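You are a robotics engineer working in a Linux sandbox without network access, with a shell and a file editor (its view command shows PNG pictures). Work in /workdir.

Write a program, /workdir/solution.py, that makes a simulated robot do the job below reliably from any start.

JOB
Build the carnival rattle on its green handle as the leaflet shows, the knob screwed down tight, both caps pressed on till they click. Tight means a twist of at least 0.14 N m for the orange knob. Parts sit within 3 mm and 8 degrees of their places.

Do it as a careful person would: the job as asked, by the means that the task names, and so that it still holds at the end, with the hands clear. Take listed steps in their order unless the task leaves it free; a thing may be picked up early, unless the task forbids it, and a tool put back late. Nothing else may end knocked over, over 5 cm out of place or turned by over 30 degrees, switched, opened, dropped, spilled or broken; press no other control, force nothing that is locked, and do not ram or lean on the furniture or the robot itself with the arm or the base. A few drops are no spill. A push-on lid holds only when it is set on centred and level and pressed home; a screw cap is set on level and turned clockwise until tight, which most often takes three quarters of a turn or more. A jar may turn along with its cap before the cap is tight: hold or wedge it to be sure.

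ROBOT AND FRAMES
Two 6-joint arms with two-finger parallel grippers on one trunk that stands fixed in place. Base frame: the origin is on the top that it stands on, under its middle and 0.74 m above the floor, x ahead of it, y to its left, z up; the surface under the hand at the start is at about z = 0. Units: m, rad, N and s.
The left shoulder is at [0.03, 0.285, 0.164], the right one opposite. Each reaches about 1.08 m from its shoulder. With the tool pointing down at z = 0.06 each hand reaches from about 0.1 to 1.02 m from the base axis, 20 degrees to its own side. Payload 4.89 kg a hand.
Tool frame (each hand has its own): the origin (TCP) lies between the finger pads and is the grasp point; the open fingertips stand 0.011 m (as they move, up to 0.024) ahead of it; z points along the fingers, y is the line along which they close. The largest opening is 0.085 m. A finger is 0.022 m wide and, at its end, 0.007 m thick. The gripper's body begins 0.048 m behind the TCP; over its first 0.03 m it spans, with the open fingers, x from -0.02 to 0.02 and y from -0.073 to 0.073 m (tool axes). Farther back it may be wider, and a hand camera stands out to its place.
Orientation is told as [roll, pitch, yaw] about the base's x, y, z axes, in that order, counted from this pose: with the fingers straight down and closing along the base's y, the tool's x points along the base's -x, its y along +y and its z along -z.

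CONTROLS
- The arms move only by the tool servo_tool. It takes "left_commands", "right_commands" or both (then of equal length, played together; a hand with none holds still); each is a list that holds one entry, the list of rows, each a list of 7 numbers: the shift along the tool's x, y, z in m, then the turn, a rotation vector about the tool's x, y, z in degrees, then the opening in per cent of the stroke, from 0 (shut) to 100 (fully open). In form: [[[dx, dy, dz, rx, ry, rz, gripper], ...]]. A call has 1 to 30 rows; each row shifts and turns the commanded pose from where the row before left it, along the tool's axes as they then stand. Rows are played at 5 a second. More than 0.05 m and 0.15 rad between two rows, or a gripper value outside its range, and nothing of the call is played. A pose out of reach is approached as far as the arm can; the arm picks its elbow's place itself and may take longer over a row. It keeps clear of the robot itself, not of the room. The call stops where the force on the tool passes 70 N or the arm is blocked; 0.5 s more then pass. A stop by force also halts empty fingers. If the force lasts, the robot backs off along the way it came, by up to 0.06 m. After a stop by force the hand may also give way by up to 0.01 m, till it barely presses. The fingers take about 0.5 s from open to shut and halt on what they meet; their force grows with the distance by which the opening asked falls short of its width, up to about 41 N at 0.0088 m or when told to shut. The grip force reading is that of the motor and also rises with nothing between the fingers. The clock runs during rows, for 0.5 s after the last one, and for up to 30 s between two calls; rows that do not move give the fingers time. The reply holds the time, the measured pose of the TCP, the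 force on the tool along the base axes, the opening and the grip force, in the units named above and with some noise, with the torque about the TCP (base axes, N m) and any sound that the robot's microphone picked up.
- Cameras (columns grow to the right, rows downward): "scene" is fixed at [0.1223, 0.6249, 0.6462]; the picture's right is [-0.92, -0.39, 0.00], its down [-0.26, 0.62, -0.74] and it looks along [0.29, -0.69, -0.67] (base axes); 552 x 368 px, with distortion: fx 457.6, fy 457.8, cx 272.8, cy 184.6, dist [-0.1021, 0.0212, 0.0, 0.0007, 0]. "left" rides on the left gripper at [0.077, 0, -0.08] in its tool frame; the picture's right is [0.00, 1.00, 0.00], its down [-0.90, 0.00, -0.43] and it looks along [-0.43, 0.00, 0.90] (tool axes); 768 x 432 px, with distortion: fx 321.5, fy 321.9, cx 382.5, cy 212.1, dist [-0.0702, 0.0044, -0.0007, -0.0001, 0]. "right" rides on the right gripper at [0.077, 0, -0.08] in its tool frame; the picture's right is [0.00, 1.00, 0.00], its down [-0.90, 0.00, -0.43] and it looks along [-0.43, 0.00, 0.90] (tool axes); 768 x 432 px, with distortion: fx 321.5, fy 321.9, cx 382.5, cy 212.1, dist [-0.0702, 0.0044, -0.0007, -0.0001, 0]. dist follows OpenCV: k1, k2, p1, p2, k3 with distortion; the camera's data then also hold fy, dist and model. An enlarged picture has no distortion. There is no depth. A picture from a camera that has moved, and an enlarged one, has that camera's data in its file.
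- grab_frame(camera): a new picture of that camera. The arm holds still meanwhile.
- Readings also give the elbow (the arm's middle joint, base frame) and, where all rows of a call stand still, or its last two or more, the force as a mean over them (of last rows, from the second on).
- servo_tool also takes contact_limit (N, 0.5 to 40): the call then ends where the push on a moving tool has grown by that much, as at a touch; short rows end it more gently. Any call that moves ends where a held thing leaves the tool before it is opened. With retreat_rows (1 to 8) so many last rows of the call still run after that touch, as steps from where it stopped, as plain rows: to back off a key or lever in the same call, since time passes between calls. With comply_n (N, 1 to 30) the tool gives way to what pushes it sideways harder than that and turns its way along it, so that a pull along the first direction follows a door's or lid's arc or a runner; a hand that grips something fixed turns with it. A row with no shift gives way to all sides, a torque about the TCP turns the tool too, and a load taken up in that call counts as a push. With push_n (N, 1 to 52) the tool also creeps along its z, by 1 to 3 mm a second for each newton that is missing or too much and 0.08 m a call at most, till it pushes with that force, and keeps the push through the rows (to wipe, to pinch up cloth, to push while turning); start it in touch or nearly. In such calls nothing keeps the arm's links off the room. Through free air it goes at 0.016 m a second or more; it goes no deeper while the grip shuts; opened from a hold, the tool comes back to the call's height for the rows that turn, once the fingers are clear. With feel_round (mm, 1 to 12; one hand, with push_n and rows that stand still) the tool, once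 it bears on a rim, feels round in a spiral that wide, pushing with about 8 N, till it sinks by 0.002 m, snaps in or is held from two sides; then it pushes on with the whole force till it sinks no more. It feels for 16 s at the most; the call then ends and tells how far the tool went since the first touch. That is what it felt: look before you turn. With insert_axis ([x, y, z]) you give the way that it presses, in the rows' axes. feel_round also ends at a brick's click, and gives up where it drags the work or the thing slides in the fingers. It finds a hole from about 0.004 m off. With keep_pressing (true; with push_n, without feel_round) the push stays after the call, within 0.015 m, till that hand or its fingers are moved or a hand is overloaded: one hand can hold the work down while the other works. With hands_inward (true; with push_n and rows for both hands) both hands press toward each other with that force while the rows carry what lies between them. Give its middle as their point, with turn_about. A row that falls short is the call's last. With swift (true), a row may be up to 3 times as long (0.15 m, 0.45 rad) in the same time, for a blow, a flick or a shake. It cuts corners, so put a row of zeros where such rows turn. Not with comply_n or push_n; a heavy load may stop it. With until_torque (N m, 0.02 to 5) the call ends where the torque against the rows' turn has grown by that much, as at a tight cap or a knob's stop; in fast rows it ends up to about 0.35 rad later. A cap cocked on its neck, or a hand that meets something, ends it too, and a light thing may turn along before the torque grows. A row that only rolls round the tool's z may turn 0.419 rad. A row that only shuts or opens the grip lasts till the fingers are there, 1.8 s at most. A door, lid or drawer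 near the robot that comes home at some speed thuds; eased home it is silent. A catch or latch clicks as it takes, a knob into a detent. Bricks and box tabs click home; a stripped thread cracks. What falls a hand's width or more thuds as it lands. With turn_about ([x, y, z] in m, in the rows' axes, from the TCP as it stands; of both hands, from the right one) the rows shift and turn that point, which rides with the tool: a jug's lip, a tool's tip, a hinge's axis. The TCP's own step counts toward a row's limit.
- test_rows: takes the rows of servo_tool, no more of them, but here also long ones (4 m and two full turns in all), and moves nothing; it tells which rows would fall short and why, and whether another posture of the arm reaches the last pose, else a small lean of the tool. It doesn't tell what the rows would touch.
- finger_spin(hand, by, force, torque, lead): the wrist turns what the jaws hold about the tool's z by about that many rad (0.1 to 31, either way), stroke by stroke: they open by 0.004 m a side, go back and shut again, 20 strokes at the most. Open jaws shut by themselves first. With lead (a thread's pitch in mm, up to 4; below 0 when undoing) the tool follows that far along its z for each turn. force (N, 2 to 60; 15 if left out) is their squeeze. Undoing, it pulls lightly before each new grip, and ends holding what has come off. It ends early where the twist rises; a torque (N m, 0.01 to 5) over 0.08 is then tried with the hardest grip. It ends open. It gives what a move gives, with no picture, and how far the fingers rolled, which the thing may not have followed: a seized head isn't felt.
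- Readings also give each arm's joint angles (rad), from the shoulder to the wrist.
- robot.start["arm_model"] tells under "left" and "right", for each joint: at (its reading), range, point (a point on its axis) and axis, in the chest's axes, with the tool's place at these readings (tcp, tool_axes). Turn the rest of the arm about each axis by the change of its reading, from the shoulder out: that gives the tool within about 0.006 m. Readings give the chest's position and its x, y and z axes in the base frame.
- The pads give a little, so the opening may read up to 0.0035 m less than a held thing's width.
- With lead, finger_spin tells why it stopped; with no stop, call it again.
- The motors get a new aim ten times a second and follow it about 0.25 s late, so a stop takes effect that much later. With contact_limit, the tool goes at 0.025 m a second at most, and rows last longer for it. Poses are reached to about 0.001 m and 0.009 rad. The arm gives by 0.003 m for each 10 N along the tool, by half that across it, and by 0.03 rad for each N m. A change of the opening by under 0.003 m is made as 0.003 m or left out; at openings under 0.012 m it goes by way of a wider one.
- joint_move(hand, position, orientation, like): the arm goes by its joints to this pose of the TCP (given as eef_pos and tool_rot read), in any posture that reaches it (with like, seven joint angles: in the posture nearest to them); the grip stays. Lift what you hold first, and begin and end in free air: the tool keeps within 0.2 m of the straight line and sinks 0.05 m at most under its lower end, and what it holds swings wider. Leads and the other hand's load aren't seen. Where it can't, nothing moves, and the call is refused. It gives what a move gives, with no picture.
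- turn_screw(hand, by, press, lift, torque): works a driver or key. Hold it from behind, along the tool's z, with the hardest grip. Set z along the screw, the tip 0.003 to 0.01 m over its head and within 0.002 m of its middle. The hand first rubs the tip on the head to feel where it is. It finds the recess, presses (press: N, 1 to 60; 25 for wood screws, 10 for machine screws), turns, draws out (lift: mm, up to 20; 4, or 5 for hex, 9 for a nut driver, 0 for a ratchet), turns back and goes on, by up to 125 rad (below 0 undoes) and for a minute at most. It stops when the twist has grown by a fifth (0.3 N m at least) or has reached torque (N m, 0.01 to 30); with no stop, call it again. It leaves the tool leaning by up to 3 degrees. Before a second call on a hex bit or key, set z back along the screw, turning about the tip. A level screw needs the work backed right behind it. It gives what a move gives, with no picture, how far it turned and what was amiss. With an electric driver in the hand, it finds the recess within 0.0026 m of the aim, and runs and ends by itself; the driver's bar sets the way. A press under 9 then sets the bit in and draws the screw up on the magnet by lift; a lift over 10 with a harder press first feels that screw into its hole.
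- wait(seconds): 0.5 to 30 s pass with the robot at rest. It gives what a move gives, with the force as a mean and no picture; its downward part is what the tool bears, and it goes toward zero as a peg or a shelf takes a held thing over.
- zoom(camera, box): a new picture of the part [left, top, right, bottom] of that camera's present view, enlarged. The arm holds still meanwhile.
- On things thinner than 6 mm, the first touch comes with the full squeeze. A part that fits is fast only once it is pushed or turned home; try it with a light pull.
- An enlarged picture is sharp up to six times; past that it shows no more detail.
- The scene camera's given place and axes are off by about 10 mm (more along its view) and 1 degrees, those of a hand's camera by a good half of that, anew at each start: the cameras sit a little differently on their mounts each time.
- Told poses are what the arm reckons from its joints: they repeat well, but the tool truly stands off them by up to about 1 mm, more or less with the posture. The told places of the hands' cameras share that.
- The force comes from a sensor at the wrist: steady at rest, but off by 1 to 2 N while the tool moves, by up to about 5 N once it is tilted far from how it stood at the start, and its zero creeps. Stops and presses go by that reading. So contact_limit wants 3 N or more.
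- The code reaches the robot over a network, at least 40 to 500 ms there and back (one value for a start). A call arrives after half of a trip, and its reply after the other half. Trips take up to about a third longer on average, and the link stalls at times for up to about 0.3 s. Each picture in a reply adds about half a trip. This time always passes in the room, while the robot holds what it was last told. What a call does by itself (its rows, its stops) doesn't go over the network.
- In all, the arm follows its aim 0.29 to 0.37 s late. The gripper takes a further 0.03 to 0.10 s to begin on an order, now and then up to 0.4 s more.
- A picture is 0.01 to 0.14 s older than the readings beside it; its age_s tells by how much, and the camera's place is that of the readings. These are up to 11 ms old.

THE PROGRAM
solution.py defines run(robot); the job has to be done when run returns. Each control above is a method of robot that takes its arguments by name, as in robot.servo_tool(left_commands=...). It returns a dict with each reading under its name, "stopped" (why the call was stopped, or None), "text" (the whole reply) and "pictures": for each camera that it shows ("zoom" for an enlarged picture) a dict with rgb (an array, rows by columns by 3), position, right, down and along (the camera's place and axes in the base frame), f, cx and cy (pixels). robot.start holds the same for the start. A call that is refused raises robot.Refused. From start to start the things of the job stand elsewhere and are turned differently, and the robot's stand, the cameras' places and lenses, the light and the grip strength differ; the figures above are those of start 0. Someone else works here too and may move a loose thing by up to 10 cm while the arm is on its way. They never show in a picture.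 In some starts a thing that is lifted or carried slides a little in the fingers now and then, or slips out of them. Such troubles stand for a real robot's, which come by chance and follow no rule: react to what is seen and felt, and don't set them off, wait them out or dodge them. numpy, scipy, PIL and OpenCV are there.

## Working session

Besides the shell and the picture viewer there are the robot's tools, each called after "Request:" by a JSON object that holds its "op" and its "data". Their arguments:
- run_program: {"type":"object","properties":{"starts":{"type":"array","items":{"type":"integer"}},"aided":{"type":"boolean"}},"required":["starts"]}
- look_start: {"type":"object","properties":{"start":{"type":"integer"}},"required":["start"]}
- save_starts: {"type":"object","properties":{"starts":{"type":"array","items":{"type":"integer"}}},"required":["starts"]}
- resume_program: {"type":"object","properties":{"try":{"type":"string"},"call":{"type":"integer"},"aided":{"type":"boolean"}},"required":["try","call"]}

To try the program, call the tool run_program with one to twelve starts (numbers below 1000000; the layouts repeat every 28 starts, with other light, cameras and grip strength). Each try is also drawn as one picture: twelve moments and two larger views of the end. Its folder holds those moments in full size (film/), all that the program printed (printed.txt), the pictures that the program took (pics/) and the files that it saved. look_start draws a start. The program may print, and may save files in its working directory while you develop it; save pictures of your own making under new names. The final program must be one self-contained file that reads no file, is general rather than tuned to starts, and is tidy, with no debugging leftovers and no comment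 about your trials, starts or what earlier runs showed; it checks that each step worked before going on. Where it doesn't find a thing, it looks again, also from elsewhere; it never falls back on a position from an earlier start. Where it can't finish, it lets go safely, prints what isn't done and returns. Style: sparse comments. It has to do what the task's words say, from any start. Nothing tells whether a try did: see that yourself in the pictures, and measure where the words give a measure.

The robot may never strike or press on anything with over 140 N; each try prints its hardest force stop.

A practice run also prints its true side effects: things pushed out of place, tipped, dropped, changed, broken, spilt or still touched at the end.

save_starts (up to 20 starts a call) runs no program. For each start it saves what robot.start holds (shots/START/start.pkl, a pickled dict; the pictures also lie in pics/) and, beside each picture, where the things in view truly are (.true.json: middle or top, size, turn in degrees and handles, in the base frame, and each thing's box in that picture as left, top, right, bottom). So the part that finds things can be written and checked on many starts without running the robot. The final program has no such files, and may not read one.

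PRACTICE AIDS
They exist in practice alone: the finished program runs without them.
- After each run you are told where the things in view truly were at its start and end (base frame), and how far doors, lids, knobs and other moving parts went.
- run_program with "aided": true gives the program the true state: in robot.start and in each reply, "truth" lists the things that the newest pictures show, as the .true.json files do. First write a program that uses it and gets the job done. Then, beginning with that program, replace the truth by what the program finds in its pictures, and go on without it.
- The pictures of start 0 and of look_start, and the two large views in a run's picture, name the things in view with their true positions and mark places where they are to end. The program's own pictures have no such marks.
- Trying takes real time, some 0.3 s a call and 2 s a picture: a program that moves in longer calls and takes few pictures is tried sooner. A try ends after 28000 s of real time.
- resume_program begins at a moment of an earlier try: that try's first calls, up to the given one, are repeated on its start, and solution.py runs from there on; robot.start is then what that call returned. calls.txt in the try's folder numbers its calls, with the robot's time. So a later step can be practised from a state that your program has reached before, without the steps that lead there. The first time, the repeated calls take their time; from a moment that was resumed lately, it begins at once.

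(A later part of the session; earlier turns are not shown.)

```bash
cd /workdir; ls; wc -l src/*.py; cat src/a_geometry.py src/b_models.py
```

```text
dev
pics
runs
shots
show_truth.py
solution.py
src
src_v1
src_v2
start0
  226 src/a_geometry.py
  150 src/b_models.py
  188 src/c_vision.py
  181 src/d_arm.py
  302 src/e_bench.py
  444 src/f_job.py
 1491 total
"""Builds the carnival rattle: handle, blue plate, cog, block, tongue, checked plate, washer, knob, caps."""
from contextlib import suppress
from dataclasses import dataclass, replace
from functools import lru_cache
from itertools import combinations, product

import cv2
import numpy as np
from scipy.optimize import least_squares
from scipy.spatial.transform import Rotation

MM = 0.001
DEG = np.pi / 180
X, Y, UP = np.eye(3)
DOWN = np.diag([-1.0, 1.0, -1.0])


class Trouble(Exception):
    """A step did not go as planned."""


# ---------------------------------------------------------------- poses

def rotv(v):
    return Rotation.from_rotvec(v).as_matrix()


def logr(R):
    return Rotation.from_matrix(R[:3, :3]).as_rotvec()


def pose(p=(0, 0, 0), R=None, yaw=0.0):
    T = np.eye(4)
    T[:3, :3] = rotv(UP * yaw) if R is None else R
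    T[:3, 3] = p
    return T


def inv(T):
    return pose(-T[:3, :3].T @ T[:3, 3], T[:3, :3].T)


def apply(T, P):
    return np.asarray(P, float) @ T[:3, :3].T + T[:3, 3]


def nudged(T, d):
    """T shifted by d[:3] and turned about its own origin by d[3:], both in the outer axes."""
    return pose(T[:3, 3] + d[:3], rotv(d[3:6]) @ T[:3, :3])


def shifted(T, v):
    return pose(T[:3, 3] + v, T[:3, :3])


def backed(T, d):
    return shifted(T, -d * T[:3, 2])


def offset(A, B):
    return np.r_[A[:3, 3] - B[:3, 3], logr(A[:3, :3] @ B[:3, :3].T)]


def yaw_of(T):
    return np.arctan2(T[1, 0], T[0, 0])


def wrap(a, period=2 * np.pi):
    return (a + period / 2) % period - period / 2


def unit(v):
    return v / np.maximum(np.linalg.norm(v, axis=-1, keepdims=True), 1e-12)


def angle(a, b):
    return np.arccos(np.clip(unit(a) @ unit(b), -1, 1))


def swing(a, b):
    """The shortest turn that takes the direction a to b."""
    return unit(np.cross(a, b)) * angle(a, b)


def meeting(eyes, points):
    """Where the rays from the eyes through the points pass nearest to each other."""
    across = [np.eye(3) - np.outer(d, d) for d in unit(np.subtract(points, eyes))]
    return np.linalg.solve(sum(across), sum(A @ eye for A, eye in zip(across, eyes)))


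def turned(axis, degrees):
    return pose(R=rotv(axis * degrees * DEG))


def corners(centre, half):
    return centre + np.array(list(product((-1, 1), repeat=3))) * half


def tool_rotation(heading, lean=(0, 0, 0)):
    return rotv(lean) @ rotv(UP * heading) @ DOWN


# ---------------------------------------------------------------- shapes (sizes in mm)

def circle(d, at=(0, 0), n=32, turn=0.0):
    a = turn + np.arange(n) * 2 * np.pi / n
    return np.c_[np.cos(a), np.sin(a)] * d / 2 + at


def rect(lx, ly, at=(0, 0), r=0.0):
    signs = np.array([[1, 1], [-1, 1], [-1, -1], [1, -1]])
    if not r:
        return signs * [lx / 2, ly / 2] + at
    arcs = [np.linspace(k, k + 1, 7) * np.pi / 2 for k in range(4)]
    return np.vstack([s * [lx / 2 - r, ly / 2 - r] + r * np.c_[np.cos(a), np.sin(a)]
                      for s, a in zip(signs, arcs)]) + at


def ring(d, z):
    P = np.c_[circle(d, n=24), np.full(24, z)]
    return list(zip(P, np.roll(P, 1, 0)))


class Solid:
    """An outline drawn up along z through (height, scale) levels, with straight holes and marks on its ends."""

    def __init__(self, outline, levels, tint=None, holes=(), step=1.0, least=1, lines=(), edges=True):
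        outline = np.asarray(outline, float) * MM
        self.mid = (outline.min(0) + outline.max(0)) / 2
        self.outline = outline - self.mid
        self.holes = [np.asarray(h, float)[::-1] * MM - self.mid for h in holes]
        levels = np.array([l if np.ndim(l) else (l, 1.0) for l in levels], float)
        self.z, self.scale = levels[:, 0] * MM, levels[:, 1]
        self.lo = np.r_[self.mid + self.outline.min(0), self.z[0]]
        self.hi = np.r_[self.mid + self.outline.max(0), self.z[-1]]
        self.tint, self.step, self.least, self.lines, self.has_edges = tint, step * MM, least, lines, edges
        self.plain_box = len(outline) == 4 and not self.holes and np.all(self.scale == 1)
        self.field = None

    def distance(self, P):
        if self.plain_box:
            q = np.abs(P - (self.lo + self.hi) / 2) - (self.hi - self.lo) / 2
            return np.linalg.norm(np.maximum(q, 0), axis=-1) + np.minimum(q.max(-1), 0)
        if self.field is None:
            self.cell = max(0.1 * MM, np.ptp(self.outline, axis=0).max() / 900)
            self.half = self.outline.max(0) + 8 * MM
            mask = np.zeros((2 * self.half[::-1] / self.cell).astype(int) + 2, np.uint8)
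            cv2.fillPoly(mask, [np.round((c + self.half) / self.cell * 16).astype(np.int32)
                                for c in [self.outline] + self.holes], 1, shift=4)
            self.field = (cv2.distanceTransform(1 - mask, cv2.DIST_L2, 5)
                          - cv2.distanceTransform(mask, cv2.DIST_L2, 5) + mask) * self.cell
        s = np.interp(P[..., 2], self.z, self.scale)
        q = (P[..., :2] - self.mid) / s[..., None]
        inside = np.clip(q, -self.half, self.half)
        i = np.round((inside + self.half) / self.cell).astype(int)
        flat = (self.field[i[..., 1], i[..., 0]] + np.linalg.norm(q - inside, axis=-1)) * s
        tall = np.maximum(self.z[0] - P[..., 2], P[..., 2] - self.z[-1])
        return np.hypot(np.maximum(flat, 0), np.maximum(tall, 0)) + np.minimum(np.maximum(flat, tall), 0)

    def blocks(self, P, eye):
        """Which of the points P this solid hides from the eye."""
        ray = eye - P
        ray = np.where(np.abs(ray) < 1e-9, 1e-9, ray)
        a, b = (self.lo - P) / ray, (self.hi - P) / ray
        t0, t1 = np.maximum(np.minimum(a, b).max(1), 0), np.minimum(np.maximum(a, b).min(1), 1)
        hit = np.flatnonzero(t1 > t0)
        out = np.zeros(len(P), bool)
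        t = t0[hit, None] + (t1 - t0)[hit, None] * np.linspace(0.02, 0.98, 40)
        out[hit] = (self.distance(P[hit, None] + t[..., None] * ray[hit, None]) < -0.12 * MM).any(1)
        return out

    def edges(self):
        """Rows of: point, tangent, the normals of the two faces that meet there, kind (0 outer, 1 hole, 2 mark)."""
        out = []

        def add(a, b, n1, n2, kind):
            n = max(self.least, int(np.linalg.norm(b - a) / self.step + 0.37))
            for t in (np.arange(n) + 0.5) / n:
                out.append(np.r_[a + t * (b - a), unit(b - a), n1, n2, kind])

        for k, loop in enumerate([self.outline] + self.holes):
            levels = [(self.z[0], 1), (self.z[-1], 1)] if k else zip(self.z, self.scale)
            rings = [np.c_[loop * s + self.mid, np.full(len(loop), z)] for z, s in levels]
            faces = [unit(np.cross(np.roll(a, -1, 0) - a, b - a)) for a, b in zip(rings, rings[1:])]
            around = [np.tile(-UP, (len(loop), 1))] + faces + [np.tile(UP, (len(loop), 1))]
            for j, ring in enumerate(rings):
                for i in range(len(loop)):
                    add(ring[i - 1], ring[i], around[j][i - 1], around[j + 1][i - 1], min(k, 1))
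                    if j:
                        add(rings[j - 1][i], ring[i], faces[j - 1][i - 1], faces[j - 1][i], min(k, 1))
        for a, b in np.multiply(self.lines, MM):
            add(a, b, *[UP * np.sign(a[2])] * 2, 2)
        return np.array(out)


def box(lx, ly, at, z0, z1, **more):
    return Solid(rect(lx, ly, at), [z0, z1], **more)


class Shape:
    def __init__(self, *solids):
        self.solids = solids
        rows = [(s.edges(), s.tint) for s in solids if s.has_edges]
        self.edges = np.vstack([e for e, _ in rows] + [np.zeros((0, 13))])
        self.tints = np.array([t or '' for e, t in rows for _ in e])
        self.points = self.edges[:, :3]
        self.lo = np.min([s.lo for s in solids], 0)
        self.hi = np.max([s.hi for s in solids], 0)
        self.corners = corners((self.lo + self.hi) / 2, (self.hi - self.lo) / 2)

    def distance(self, P):
        return np.min([s.distance(P) for s in self.solids], 0)

    def blocks(self, P, eye):
        return np.any([s.blocks(P, eye) for s in self.solids], 0)


def gap_to(things, P):
    """The least distance of the points from the placed shapes, counted up to 8 mm."""
    gap = 8 * MM
    for shape, T in things:
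        L = apply(inv(T), P)
        L = L[np.all((L > shape.lo - 8 * MM) & (L < shape.hi + 8 * MM), 1)]
        if len(L):
            gap = min(gap, shape.distance(L).min())
    return gap


# ---------------------------------------------------------------- the kit
# Rig frame: the origin lies on the table under the handle, x runs to the post, y to the leaflet.

BOARD_TOP = 11 * MM
BOARD = Shape(box(600, 250, (55, 55), -20, 11, edges=False))
HOLDERS = Shape(*[box(10, 20, (55 + x, 130), 11, 23, edges=False) for x in (-42, 42)],
                *[box(10, 30, (mid + x, 130), 11, 19, edges=False) for mid in (-137, 243) for x in (-60, 60)],
                box(14, 14, (190, 60), 11, 19, edges=False))
POST = Shape(box(28, 48, (118, 0), 11, 96, tint='grey', step=2),
             *[box(28, 4.3, (118, y), 96, 100, tint='grey', step=2) for y in (-21.85, 21.85)])
STAND = Shape(box(48, 48, (0, 0), 11, 61, tint='grey', step=2))
RIG = Shape(*STAND.solids, *POST.solids)
HANDLE = Shape(Solid(rect(20, 20, r=4.5), [16, 96], edges=False),
               Solid(circle(12.1, n=16), [96, 100, (102, 0.83)]),
               Solid(rect(8, 8), [102, 124.5, (126, 0.76)]),
               Solid(circle(7.7, n=16), [126, 136, (137.6, 0.79)], step=0.5),
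               Solid(circle(6.1, n=16), [137.6, 146.5, (148, 0.66)], step=0.5))

PLATE = rect(160, 38, r=8)
PINS = [(62, 10.5), (62, -10.5)]
PIN_TIPS = Shape(*[Solid(circle(6.05, at, n=24), [27, 37.2, (39.2, 0.73)], step=0.5) for at in PINS])
DIAMONDS = [((80 / 3 * (i + a - 3), s * 9.5, 3), (80 / 3 * (i - 2.5), s * 19 * b, 3))
            for i in range(6) for s in (1, -1) for a in (0, 1) for b in (0, 1)]
TOOTH = np.array([(12.35, -2.1, 0), (18.95, -1.35, 0), (18.95, 1.35, 0), (12.35, 2.1, 0)])
TEETH = np.vstack([apply(turned(UP, 22.5 + 45 * k), TOOTH)[:, :2] for k in range(8)])
SLOTTED = [(18, 19), (-18, 19), (-18, 1.75), (10, 1.75), (10, -1.75), (-18, -1.75), (-18, -19), (18, -19)]
FLIP = turned(X, 180)


class Grip:
    """Two opposite faces of a part: their distance, middle and half sizes, and how far the fingertips go past."""

    def __init__(self, turn, width, middle, half, depth, cost=0.0):
        self.frame = pose(np.multiply(middle, MM)) @ turn @ pose(R=DOWN)
        self.width, self.depth, self.cost = width * MM, depth * MM, cost
        self.face = np.array([(a * half[0], 0, b * half[1]) for a, b in product(np.linspace(-1, 1, 7), repeat=2)]) * MM


class Thing:
    def __init__(self, shape):
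        self.shape, self.T, self.seat = shape, None, pose()


class Part(Thing):
    """A loose part. Its seat and its holder (home) are in the rig frame; it goes on from the height entry and may
    first come to rest up to proud over its seat. Sides are the other ways in which it can lie."""

    def __init__(self, name, colour, shape, grips, seat, entry, sides, proud=1.5, turns=1, flips=False, home=None):
        super().__init__(shape)
        self.name, self.colour, self.grips, self.sides = name, colour, grips, sides
        self.seat, self.entry, self.proud = pose(np.multiply(seat, MM)), entry * MM, proud * MM
        self.turns, self.flips = turns, flips
        self.alike = [turned(UP, 360 * k / turns) @ F for k in range(turns) for F in [pose(), FLIP][:1 + flips]]
        self.home = home and pose(np.multiply(home, MM))
        self.radius = np.linalg.norm(shape.points[:, :2], axis=1).max()
        self.long = self.radius > 0.04
        self.fell = None
        self.placed = self.clicked = self.done = False

    def bottom(self, T):
        return apply(T, self.shape.points)[:, 2].min()

    def tilt(self, T):
        return np.arccos(np.clip(abs(T[2, 2]) if self.flips else T[2, 2], -1, 1))


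def kit():
    """The parts in the leaflet's order."""
    def around(step, start, width, z, half, depth):
        return [Grip(turned(UP, a), width, (0, 0, z), half, depth) for a in range(start, 360, step)]

    def along(places, width, half, depth, turn=pose()):
        return [Grip(turn @ turned(UP, a), width, (s * x, 0, 0), (9, half), depth, cost)
                for a, s in ((0, 1), (180, -1)) for x, cost in places]

    plate_grips = along([(0, 0), (15, 0.15), (-15, 0.15), (35, 1), (-35, 1), (55, 1.5), (-55, 1.5)], 38, 3, 6.5)
    tongue_grips = (along([(-13, 0), (0, 1), (13, 1.5), (-30, 1.5), (30, 2)], 3, 11, 5)
                    + along([(x, 0) for x in (0, 38, -38, 46, -46)], 22, 1.5, 4, turned(X, 90)))
    on_edge = [turned(X, 90), turned(X, -90)]
    cap = Shape(Solid(circle(13.1, n=48), [(-6, 0.8), -4.7, 3.5, (6, 0.61)], 'pink', step=0.6, lines=ring(6.4, -6)))
    return [
        Part('blue plate', 'blue',
             Shape(Solid(PLATE, [-3, 3], 'blue', [circle(12.5, (-58, 0))], step=2),
                   *[Solid(circle(6.05, at, n=24), [3, 37.2, (39.2, 0.73)]) for at in PINS]),
             plate_grips, (58, 0, 99), 148, [turned(Y, -14.3) @ FLIP, turned(X, 99), turned(X, -99)] + on_edge,
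             home=(-137, 130, 22)),
        Part('cog', 'yellow', Shape(Solid(TEETH, [-12, 12], 'yellow', [rect(8.5, 8.5)])),
             around(45, 0, 36, 0, (7, 12), 6), (0, 0, 114), 148, [on_edge[0], on_edge[0] @ turned(UP, 45)],
             turns=4, flips=True),
        Part('block', 'purple',
             Shape(Solid(SLOTTED, [-12, 12], 'purple', [circle(6.6, (2, y)) for _, y in PINS])),
             around(180, 0, 38, 0, (10, 10), 6) + around(180, 90, 36, 0, (10, 10), 6),
             (118, 0, 114), 138, [on_edge[0], turned(Y, 90), turned(Y, -90)], flips=True),
        Part('tongue', None, Shape(box(113.2, 3, (0, 0), -11, 11, step=1.5, least=14)),
             tongue_grips, (70.5, 0, 113), 126, on_edge[:1], proud=5, turns=2, flips=True, home=(55, 130, 26)),
        Part('checked plate', 'red',
             Shape(Solid(PLATE, [-3, 3], None, [circle(8.3, (-58, 0))] + [circle(6.7, at) for at in PINS],
                         step=2, lines=DIAMONDS)),
             plate_grips, (58, 0, 129), 148, [FLIP] + on_edge, proud=2, home=(243, 130, 22)),
        Part('washer', None, Shape(Solid(circle(22, n=48), [-2, 2], 'grey', [circle(8.5)])),
             around(15, 0, 22, 0, (0, 2), 2), (0, 0, 134), 148, on_edge[:1],
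             proud=2.5, turns=24, flips=True, home=(190, 60, 21)),
        Part('knob', 'orange',
             Shape(Solid(circle(28.1, n=12), [(-9, 0.89), -7.5, 5, (9, 0.783)], 'orange', lines=ring(6.4, -9))),
             around(30, 15, 27, -1.2, (3.5, 6.2), 4.8), (0, 0, 146.7), 148, [FLIP, on_edge[0] @ turned(UP, 15)],
             proud=4.5, turns=12),
        *[Part(name, 'pink', cap, around(15, 0, 13, -0.6, (0, 4.1), 2.9), (120, y, 139), 138, [FLIP, on_edge[0]],
               proud=2.5, turns=24) for name, y in (('first cap', 10.5), ('second cap', -10.5))]]


# ---------------------------------------------------------------- the hand

STROKE = 0.0852


def tip(width):
    """How far the fingertips stand ahead of the TCP at an opening."""
    return np.sqrt(0.0572 ** 2 - (width / 2 - 0.0055) ** 2) - 0.0329


def hand_boxes(opening_mm):
    """Fingers, knuckles, palm, neck, plug and camera."""
    w, t = opening_mm / 2, tip(opening_mm * MM) / MM
    fingers = [(22, thick, (0, s * (w + thick / 2)), t - top, t - end)
               for thick, top, end in ((7.6, 7, 0), (15, 43, 7)) for s in (1, -1)]
    knuckles = [(40, 0.4 * w + 35, (0, s * (0.8 * w + 17.5)), -48, t - 42) for s in (1, -1)]
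    return fingers + knuckles + [(41, 150, (0, 0), -80, -44), (60, 96, (0, 0), -100, -80),
                                 (28, 40, (-44, 0), -124, -82), (70, 54, (67, 0), -122, -78)]


@lru_cache(None)
def hand_shape(opening_mm, boxes=7):
    return Shape(*[box(*b, edges=False) for b in hand_boxes(opening_mm)[:boxes]])


@lru_cache(None)
def hand_points(opening_mm, coarse=False):
    """Points on the hand, its camera and the wrist."""
    def shell(lx, ly, at, z0, z1, step):
        axes = [np.linspace(a, b, 2 + int((b - a) / step)) for a, b in
                ((at[0] - lx / 2, at[0] + lx / 2), (at[1] - ly / 2, at[1] + ly / 2), (z0, z1))]
        grid = np.stack(np.meshgrid(*axes), -1).reshape(-1, 3)
        return grid[np.any((grid == grid.min(0)) | (grid == grid.max(0)), 1)]

    points = [shell(*b, 25 if coarse else 3 if k < 4 else 6) for k, b in enumerate(hand_boxes(opening_mm))]
    points += [np.c_[circle(np.interp(z, (135, 190), (80, 110))), np.full(32, -z)]
               for z in range(90, 320, 45 if coarse else 9)]
    return np.vstack(points) * MM
```

```bash
cd /workdir; cat src/c_vision.py src/d_arm.py
```

```text
# ---------------------------------------------------------------- pictures

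# Hue, its spread and the least saturation.
HUES = {'blue': (221, 20, 0.38), 'purple': (270, 24, 0.33), 'pink': (333, 17, 0.36), 'red': (358, 11, 0.5),
        'orange': (23, 12, 0.58), 'yellow': (50, 12, 0.56), 'green': (135, 30, 0.33)}


class View:
    """A distortion-free picture with the pose of its camera and what may hide things in it."""

    def __init__(self, pic, T):
        self.rgb = pic['rgb'].astype(np.float32)
        self.f, self.c = float(pic['f']), np.array([pic['cx'], pic['cy']], float)
        self.T = T
        self.size = np.array(self.rgb.shape[1::-1])
        self.smooth = cv2.GaussianBlur(self.rgb, (0, 0), 0.8)
        self.screens = []
        self.tints = {}

    def project(self, P):
        Q = apply(inv(self.T), P)
        return Q[..., :2] / np.maximum(Q[..., 2:], 1e-4) * self.f + self.c

    def onto(self, uv, z):
        ray = np.c_[(np.atleast_2d(uv) - self.c) / self.f, np.ones(len(np.atleast_2d(uv)))] @ self.T[:3, :3].T
        return self.T[:3, 3] + ray * ((z - self.T[2, 3]) / ray[:, 2:])

    def inside(self, uv, margin=3):
        return np.all((uv > margin) & (uv < self.size - 1 - margin), -1)

    def hidden(self, P, more=()):
        out = np.zeros(len(P), bool)
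        for shape, T in list(more) + self.screens:
            out |= shape.blocks(apply(inv(T), P), apply(inv(T), self.T[:3, 3]))
        return out

    def tint(self, name):
        """How much each pixel looks like that colour, 0 to 1."""
        if name not in self.tints:
            hue, strength, _ = cv2.split(cv2.cvtColor(self.smooth + 2, cv2.COLOR_RGB2HSV))
            if name == 'grey':
                like = (0.27 - strength) / 0.1 + 3 * (np.abs(hue - 215) < 45) * (strength < 0.45)
            else:
                mid, spread, least = HUES[name]
                like = np.minimum((spread - np.abs(wrap(hue - mid, 360))) / 6, (strength - least) / 0.12) + 0.5
            self.tints[name] = np.clip(like, 0, 1).astype(np.float32)
        return self.tints[name]


def sample(image, uv):
    uv = uv.astype(np.float32)
    flat = uv.reshape(len(uv), -1, 2)
    got = cv2.remap(image, flat[..., 0], flat[..., 1], cv2.INTER_LINEAR, borderMode=cv2.BORDER_REPLICATE)
    return got.reshape(uv.shape[:-1] + image.shape[2:])


def seen_edges(view, shape, T):
    """The edge points of a shape that a view shows: index, pixel, outward normal, whether on the outline."""
    E, R = shape.edges, T[:3, :3]
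    P = apply(T, E[:, :3])
    eye = unit(view.T[:3, 3] - P) @ R
    f1, f2 = np.sum(eye * E[:, 6:9], 1), np.sum(eye * E[:, 9:12], 1)
    rim = (f1 > 0) != (f2 > 0)
    crease = (f1 > 0) & (f2 > 0) & ((np.sum(E[:, 6:9] * E[:, 9:12], 1) < 0.78) | (E[:, 12] == 2))
    uv = view.project(P)
    along = view.project(P + E[:, 3:6] @ R.T * 1e-4) - uv
    steep = np.abs(np.sum(eye * E[:, 3:6], 1)) > 0.96
    i = np.flatnonzero((rim | crease) & ~steep & view.inside(uv))
    out = unit(E[i, 6:9] + E[i, 9:12]) @ R.T
    free = ~view.hidden(P[i] + out * 0.1 * MM, [(shape, T)])
    i, out = i[free], out[free]
    normal = unit(along[i])[:, ::-1] * [1, -1]
    side = np.sum(normal * (view.project(P[i] + out * 1e-4) - uv[i]), 1)
    return i, uv[i], normal * np.where(side < 0, -1, 1)[:, None], rim[i]


def find_edges(view, uv, normal, tints, rim, reach):
    """Along each normal, the offset in pixels of the likeliest edge, and its weight."""
    s = np.arange(-reach - 4, reach + 5)
    line = uv[:, None] + s[None, :, None] * normal[:, None]
    across = normal[:, None, ::-1] * [1, -1]
    profile = np.mean([sample(view.smooth, line + k * across) for k in (-2, -1, 0, 1, 2)], 0)
    slope = np.linalg.norm(profile[:, 2:] - profile[:, :-2], axis=2)
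    level = profile[:, 1:-1].mean(2) + 25
    strength = slope ** 2 / (slope ** 2 + (0.07 * level) ** 2)
    mid = slope[:, 3:-3]
    peak = (mid >= slope[:, 2:-4]) & (mid >= slope[:, 4:-2])
    score = strength[:, 3:-3] * peak
    for name in set(tints) - {''}:
        k = tints == name
        like = sample(view.tint(name), line[k])
        inner, outer = like[:, :-8], like[:, 8:]
        least = 0.15 if name == 'grey' else 0.45
        score[k] *= least + (1 - least) * np.where(rim[k, None], inner, np.maximum(inner, outer))
    best = np.argmax(score * np.exp(-0.5 * (s[4:-4] / (0.6 * reach)) ** 2), 1)
    n = np.arange(len(uv))
    a, b, c = (slope[n, best + k] for k in (2, 3, 4))
    return s[4:-4][best] + np.clip(0.5 * (a - c) / np.minimum(a - 2 * b + c, -1e-6), -0.5, 0.5), score[n, best]


def align(views, shape, place, sigma, reaches=(10, 6, 4, 3), x=None):
    """Finds the parameters x (prior: 0 +- sigma) at which place(x, k), the shape's pose in view k, fits the edges.

    Returns x and the share of the edges that lie where the fit has them."""
    sigma = np.asarray(sigma, float)
    x = np.zeros(len(sigma)) if x is None else x
    share = 0.0
    for reach in reaches:
        marks = []
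        for k, view in enumerate(views):
            i, uv, normal, rim = seen_edges(view, shape, place(x, k))
            if len(i):
                shift, weight = find_edges(view, uv, normal, shape.tints[i], rim, reach)
                marks.append((k, shape.points[i], normal, uv + shift[:, None] * normal, weight))
        if not marks:
            return x, 0.0

        def misfit(y):
            return np.concatenate([np.sum((views[k].project(apply(place(y, k), P)) - goal) * normal, 1)
                                   for k, P, normal, goal, _ in marks])

        weight = np.concatenate([m[4] for m in marks])
        r = misfit(x)
        J = np.array([(misfit(x + 1e-6 * e) - r) / 1e-6 for e in np.eye(len(x))]).T
        step = np.zeros(len(x))
        for scale in np.geomspace(0.6 * reach, 0.2 * reach, 6):
            w = 0.3 * weight / (1 + ((r + J @ step) / scale) ** 2) ** 2
            step = -np.linalg.solve(J.T @ (w[:, None] * J) + np.diag(sigma ** -2), J.T @ (w * r) + x / sigma ** 2)
        x = x + step
        share = np.sum((np.abs(misfit(x)) < 1.5) & (weight > 0.16)) / max(len(r), len(shape.points) / 12, 40)
    return x, share


def edge_votes(view, shrink, tint):
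    """For 16 directions, how much each pixel of the shrunk picture looks like such an edge of that colour."""
    key = (shrink, tint)
    if key not in view.tints:
        def small(image):
            return cv2.resize(image, None, fx=1 / shrink, fy=1 / shrink, interpolation=cv2.INTER_AREA)
        image = cv2.GaussianBlur(small(view.rgb), (0, 0), 0.7)
        gx, gy = (cv2.Sobel(image, cv2.CV_32F, *d, scale=0.25) for d in ((1, 0), (0, 1)))
        xx, xy, yy = (gx * gx).sum(2), (gx * gy).sum(2), (gy * gy).sum(2)
        floor = (0.09 * (image.mean(2) + 25)) ** 2
        maps = []
        for a in np.arange(16) * np.pi / 8:
            c, s = np.cos(a), np.sin(a)
            vote = ((c * c * xx + 2 * c * s * xy + s * s * yy) / (xx + yy + floor)) ** 2
            if tint:
                like = small(view.tint(tint))
                vote *= 0.15 + 0.85 * cv2.warpAffine(like, np.array([[1, 0, 2 * c], [0, 1, 2 * s]]), like.shape[::-1])
            maps.append(vote)
        view.tints[key] = np.array(maps, np.float32)
    return view.tints[key]


def search(view, shape, guesses, radius):
    """Slides each guessed pose level by up to radius over the picture; returns (score, pose), best first."""
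    found = []
    for T in guesses:
        i, uv, normal, _ = seen_edges(view, shape, T)
        if len(i) < 12:
            continue
        span = radius * view.f / np.linalg.norm(T[:3, 3] - view.T[:3, 3])
        shrink = int(np.clip(np.ceil(span / 30), 1, 4))
        n = int(np.ceil(span / shrink))
        keep = np.linspace(0, len(i) - 1, min(len(i), 250)).astype(int)
        total = np.zeros((2 * n + 1, 2 * n + 1), np.float32)
        for j in keep:
            votes = edge_votes(view, shrink, shape.tints[i[j]])
            vote = votes[int(np.round(np.arctan2(normal[j, 1], normal[j, 0]) * 8 / np.pi)) % 16]
            u, v = np.round((uv[j] + 0.5) / shrink - 0.5).astype(int)
            u0, v0 = max(u - n, 0), max(v - n, 0)
            patch = vote[v0:v + n + 1, u0:u + n + 1]
            total[v0 - v + n:, u0 - u + n:][:patch.shape[0], :patch.shape[1]] += patch
        v, u = np.unravel_index(np.argmax(total), total.shape)
        mid = apply(T, shape.points[i].mean(0))
        move = view.onto(view.project(mid) + np.array([u - n, v - n]) * shrink, mid[2])[0] - mid
        found.append((total[v, u] / max(len(keep), 40), shifted(T, move)))
    return sorted(found, key=lambda f: -f[0])


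def refine(views, shape, T, sigma, reaches=(8, 5, 3, 3)):
    """The pose near T that fits best, and its share; two views may disagree a little across their baseline."""
    across = unit(np.cross((views[-1].T - views[0].T)[:3, 3], UP))
    x, share = align(views, shape, lambda x, k: shifted(nudged(T, x), (k - 0.5) * x[6] * across), [*sigma, MM], reaches)
    return nudged(T, x), share


# ---------------------------------------------------------------- an arm

CLEAR_HEIGHT = 0.185


class Arm:
    def __init__(self, robot, name):
        self.robot, self.name = robot, name
        self.side = 1 if name == 'left' else -1
        self.grip = 100.0
        self.sounds = ''
        self.read(robot.start)
        self.aim = self.T
        self.lens = robot.start['pictures'][name]
        u, _, v = np.linalg.svd(np.stack([self.lens[k] for k in ('right', 'down', 'along')], 1))
        self.mount = inv(self.T) @ pose(self.lens['position'], u @ v)
        self.rest = pose((0.42, 0.68 * self.side, 0.38), DOWN)
        self.part = self.held = self.exit = None

    def read(self, reply):
        self.T = pose(reply[self.name + '_eef_pos'],
                      Rotation.from_euler('xyz', reply[self.name + '_tool_rot']).as_matrix() @ DOWN)
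        self.width = reply[self.name + '_grip_width']
        self.force = np.array(reply[self.name + '_wrist_force'])
        self.torque = np.array(reply[self.name + '_wrist_torque'])
        self.sounds += ' '.join(line for line in reply.get('text', '').split('\n') if line.startswith('heard'))
        self.reply = reply
        return reply

    def rows(self, way, step, turn=0.14):
        rows, A = [], self.aim
        for B in way:
            shift, spin, R = B[:3, 3] - A[:3, 3], logr(inv(A) @ B), A[:3, :3]
            n = max(1, int(np.ceil(max(np.linalg.norm(shift) / step, np.linalg.norm(spin) / turn))))
            for _ in range(n):
                rows.append([float(v) for v in (*(shift @ R / n), *(spin / n / DEG), self.grip)])
                R = R @ rotv(spin / n)
            A = B
        return rows

    def still(self, n=1):
        return [[0, 0, 0, 0, 0, 0, self.grip]] * n

    def play(self, rows, **options):
        """Returns why the rows were stopped, or None."""
        for k in range(0, len(rows), 30):
            reply = self.read(self.robot.servo_tool(**{self.name + '_commands': [rows[k:k + 30]]}, **options))
            if self.part and self.width < 1.2 * MM:
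                part, self.part, self.aim = self.part, None, self.T
                part.fell = self.T @ self.held
                raise Trouble(f'the {part.name} slipped out of the fingers')
            if reply['stopped']:
                self.aim = self.T
                return reply['stopped']
        return None

    def attempt(self, *way, step=0.04, **options):
        """Moves along the poses; tells whether the last one was reached."""
        if self.play(self.rows(way, step) + self.still(), **options):
            return False
        miss = offset(self.T, way[-1])
        reached = np.linalg.norm(miss[:3]) < 4 * MM and np.linalg.norm(miss[3:]) < 2 * DEG
        self.aim = nudged(way[-1], miss / 2) if reached else self.T
        return reached

    def move(self, *way, **options):
        if not self.attempt(*way, **options):
            raise Trouble(f'the {self.name} arm did not arrive: {self.reply["stopped"]}')

    def heading(self, T):
        """The tool's turn about its own axis, within the range that the wrist can cover."""
        R = rotv(swing(T[:3, 2], -UP)) @ T[:3, :3] @ DOWN
        middle = -self.side * np.pi / 4
        return middle + wrap(yaw_of(R) - middle)

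    def raised(self, T):
        """T, or the pose over it at which the hand and its load clear everything."""
        load = [apply(self.held, self.part.shape.corners)] if self.part else []
        outline = np.vstack([hand_points(round(self.width / MM), True)] + load)
        return shifted(T, UP * max(0, CLEAR_HEIGHT - apply(T, outline)[:, 2].min()))

    def route(self, *stations):
        """Up, across and down."""
        keys = [np.r_[T[:3, 3], swing(-UP, T[:3, 2]), self.heading(T)] for T in stations]
        way = [self.raised(pose(q[:3], tool_rotation(q[6], q[3:6])))
               for a, b in zip(keys, keys[1:]) for q in np.linspace(a, b, 2 + int(np.abs(b - a)[3:].max()))]
        way = [T for T, before in zip(way, [stations[0]] + way) if np.abs(T - before).max() > 1e-4]
        return way if way and np.abs(way[-1] - stations[-1]).max() < 1e-4 else way + [stations[-1]]

    def travel(self, goal, gently=False):
        """Goes to the goal over the top of everything, by a detour if the straight way is out of reach."""
        detours = [[pose((x, y * self.side, 0.3), tool_rotation(self.heading(goal) * share))]
                   for x, y, share in ((0.36, 0.1, 0.5), (0.34, 0.3, 0), (0.4, -0.1, 1))]
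        for via in [[]] + detours:
            way = self.route(self.aim, *via, goal)
            if via and not self.reaches(way):
                continue
            descent = [way.pop()] if gently and len(way) > 1 and way[-2][2, 3] > goal[2, 3] + MM else []
            if self.attempt(*way):
                return self.move(*descent, step=5 * MM, contact_limit=8) if descent else None
            if self.reply['stopped']:
                break
        raise Trouble(f'the {self.name} arm could not get there')

    def withdraw(self):
        """Lets go of all but a carried part, backs out the way it came and rises clear."""
        if self.part is None and self.grip == 0 and self.width > 1.2 * MM:
            self.open(self.width + 8 * MM)
        if self.exit is not None:
            way = self.exit - self.aim[:3, 3]
            self.attempt(shifted(self.aim, way * 0.02 / max(0.02, np.linalg.norm(way))), step=5 * MM)
            self.attempt(pose(self.exit, self.aim[:3, :3]), step=0.02)
            self.exit = None
        if self.raised(self.aim)[2, 3] > self.aim[2, 3] + MM:
            self.attempt(self.raised(self.aim))

    def reaches(self, way):
        rows = self.rows(way, 4, np.pi)
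        try:
            return 'every row is in reach' in self.robot.test_rows(**{self.name + '_commands': [rows]})['text']
        except self.robot.Refused:
            return False

    def settle(self, goal, points, within):
        """Comes at the goal anew till the points (tool frame) stand that near to their places, sideways."""
        for k in range(12):
            if np.linalg.norm((apply(self.T, points) - apply(goal, points))[:, :2], axis=1).max() < within * (1 + k / 12):
                return
            away = nudged(goal, np.array([2 * MM, 2 * MM, 2 * MM, DEG, DEG, DEG]) * [(-1) ** k, (-1) ** k, 1, 0, 0, 1])
            self.move(away, away, goal)

    def open(self, width):
        self.grip = float(np.clip(100 * width / STROKE, 0, 100))
        self.play(self.still(2))

    def lower(self, z, limit, step=2 * MM):
        """Goes straight down to the height z; tells whether something was met before."""
        bearing = self.force[2] + 0.6 * limit
        for _ in range(3):
            if self.T[2, 3] < z + 0.6 * MM:
                break
            self.attempt(shifted(self.aim, UP * (z - self.T[2, 3])), step=step, contact_limit=limit)
            if self.reply['stopped'] or self.force[2] > bearing:
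                return True
        return False

    def press(self, force, keep=False):
        """Pushes along the tool with that force, then eases off."""
        self.play(self.still(6), push_n=force)
        if not keep:
            self.play(self.still(4), push_n=3)
        self.aim = self.T

    def spin(self, by, torque):
        """Turns what lies between the fingers along its thread; returns why that stopped, or None."""
        reply = self.read(self.robot.finger_spin(hand=self.name, by=by, force=15, torque=torque, lead=float(np.sign(by))))
        self.aim, self.grip = self.T, 100 * self.width / STROKE
        return reply['stopped']

    def view(self, points=None):
        """A picture of the whole field, or an enlarged one round the points."""
        lens, camera = self.lens, self.T @ self.mount
        K = np.array([[lens['f'], 0, lens['cx']], [0, lens.get('fy', lens['f']), lens['cy']], [0, 0, 1]], float)
        dist = np.array(lens.get('dist', np.zeros(5)), float)
        size = np.array(lens['rgb'].shape[1::-1])
        if points is None:
            rgb = self.robot.grab_frame(camera=self.name)['pictures'][self.name]['rgb']
            wide = np.round(size * 1.15).astype(int)
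            flat = np.array([[lens['f'], 0, wide[0] / 2], [0, lens['f'], wide[1] / 2], [0, 0, 1]])
            maps = cv2.initUndistortRectifyMap(K, dist, None, flat, tuple(wide), cv2.CV_32FC1)
            return View({'rgb': cv2.remap(rgb, *maps, cv2.INTER_LINEAR), 'f': lens['f'],
                         'cx': wide[0] / 2, 'cy': wide[1] / 2}, camera)
        Q = apply(inv(camera), points)
        Q = np.c_[np.clip(Q[:, :2] / np.maximum(Q[:, 2:], 0.01), -1.5, 1.5), np.ones(len(Q))]
        uv = cv2.projectPoints(Q, np.zeros(3), np.zeros(3), K, dist)[0][:, 0]
        half = np.clip(np.ptp(uv, axis=0) / 2, size / 12, size / 2 - 1)
        mid = np.clip((uv.min(0) + uv.max(0)) / 2, half, size - 1 - half)
        window = [int(v) for v in (*(mid - half), *(mid + half))]
        return View(self.robot.zoom(camera=self.name, box=window)['pictures']['zoom'], camera)
```

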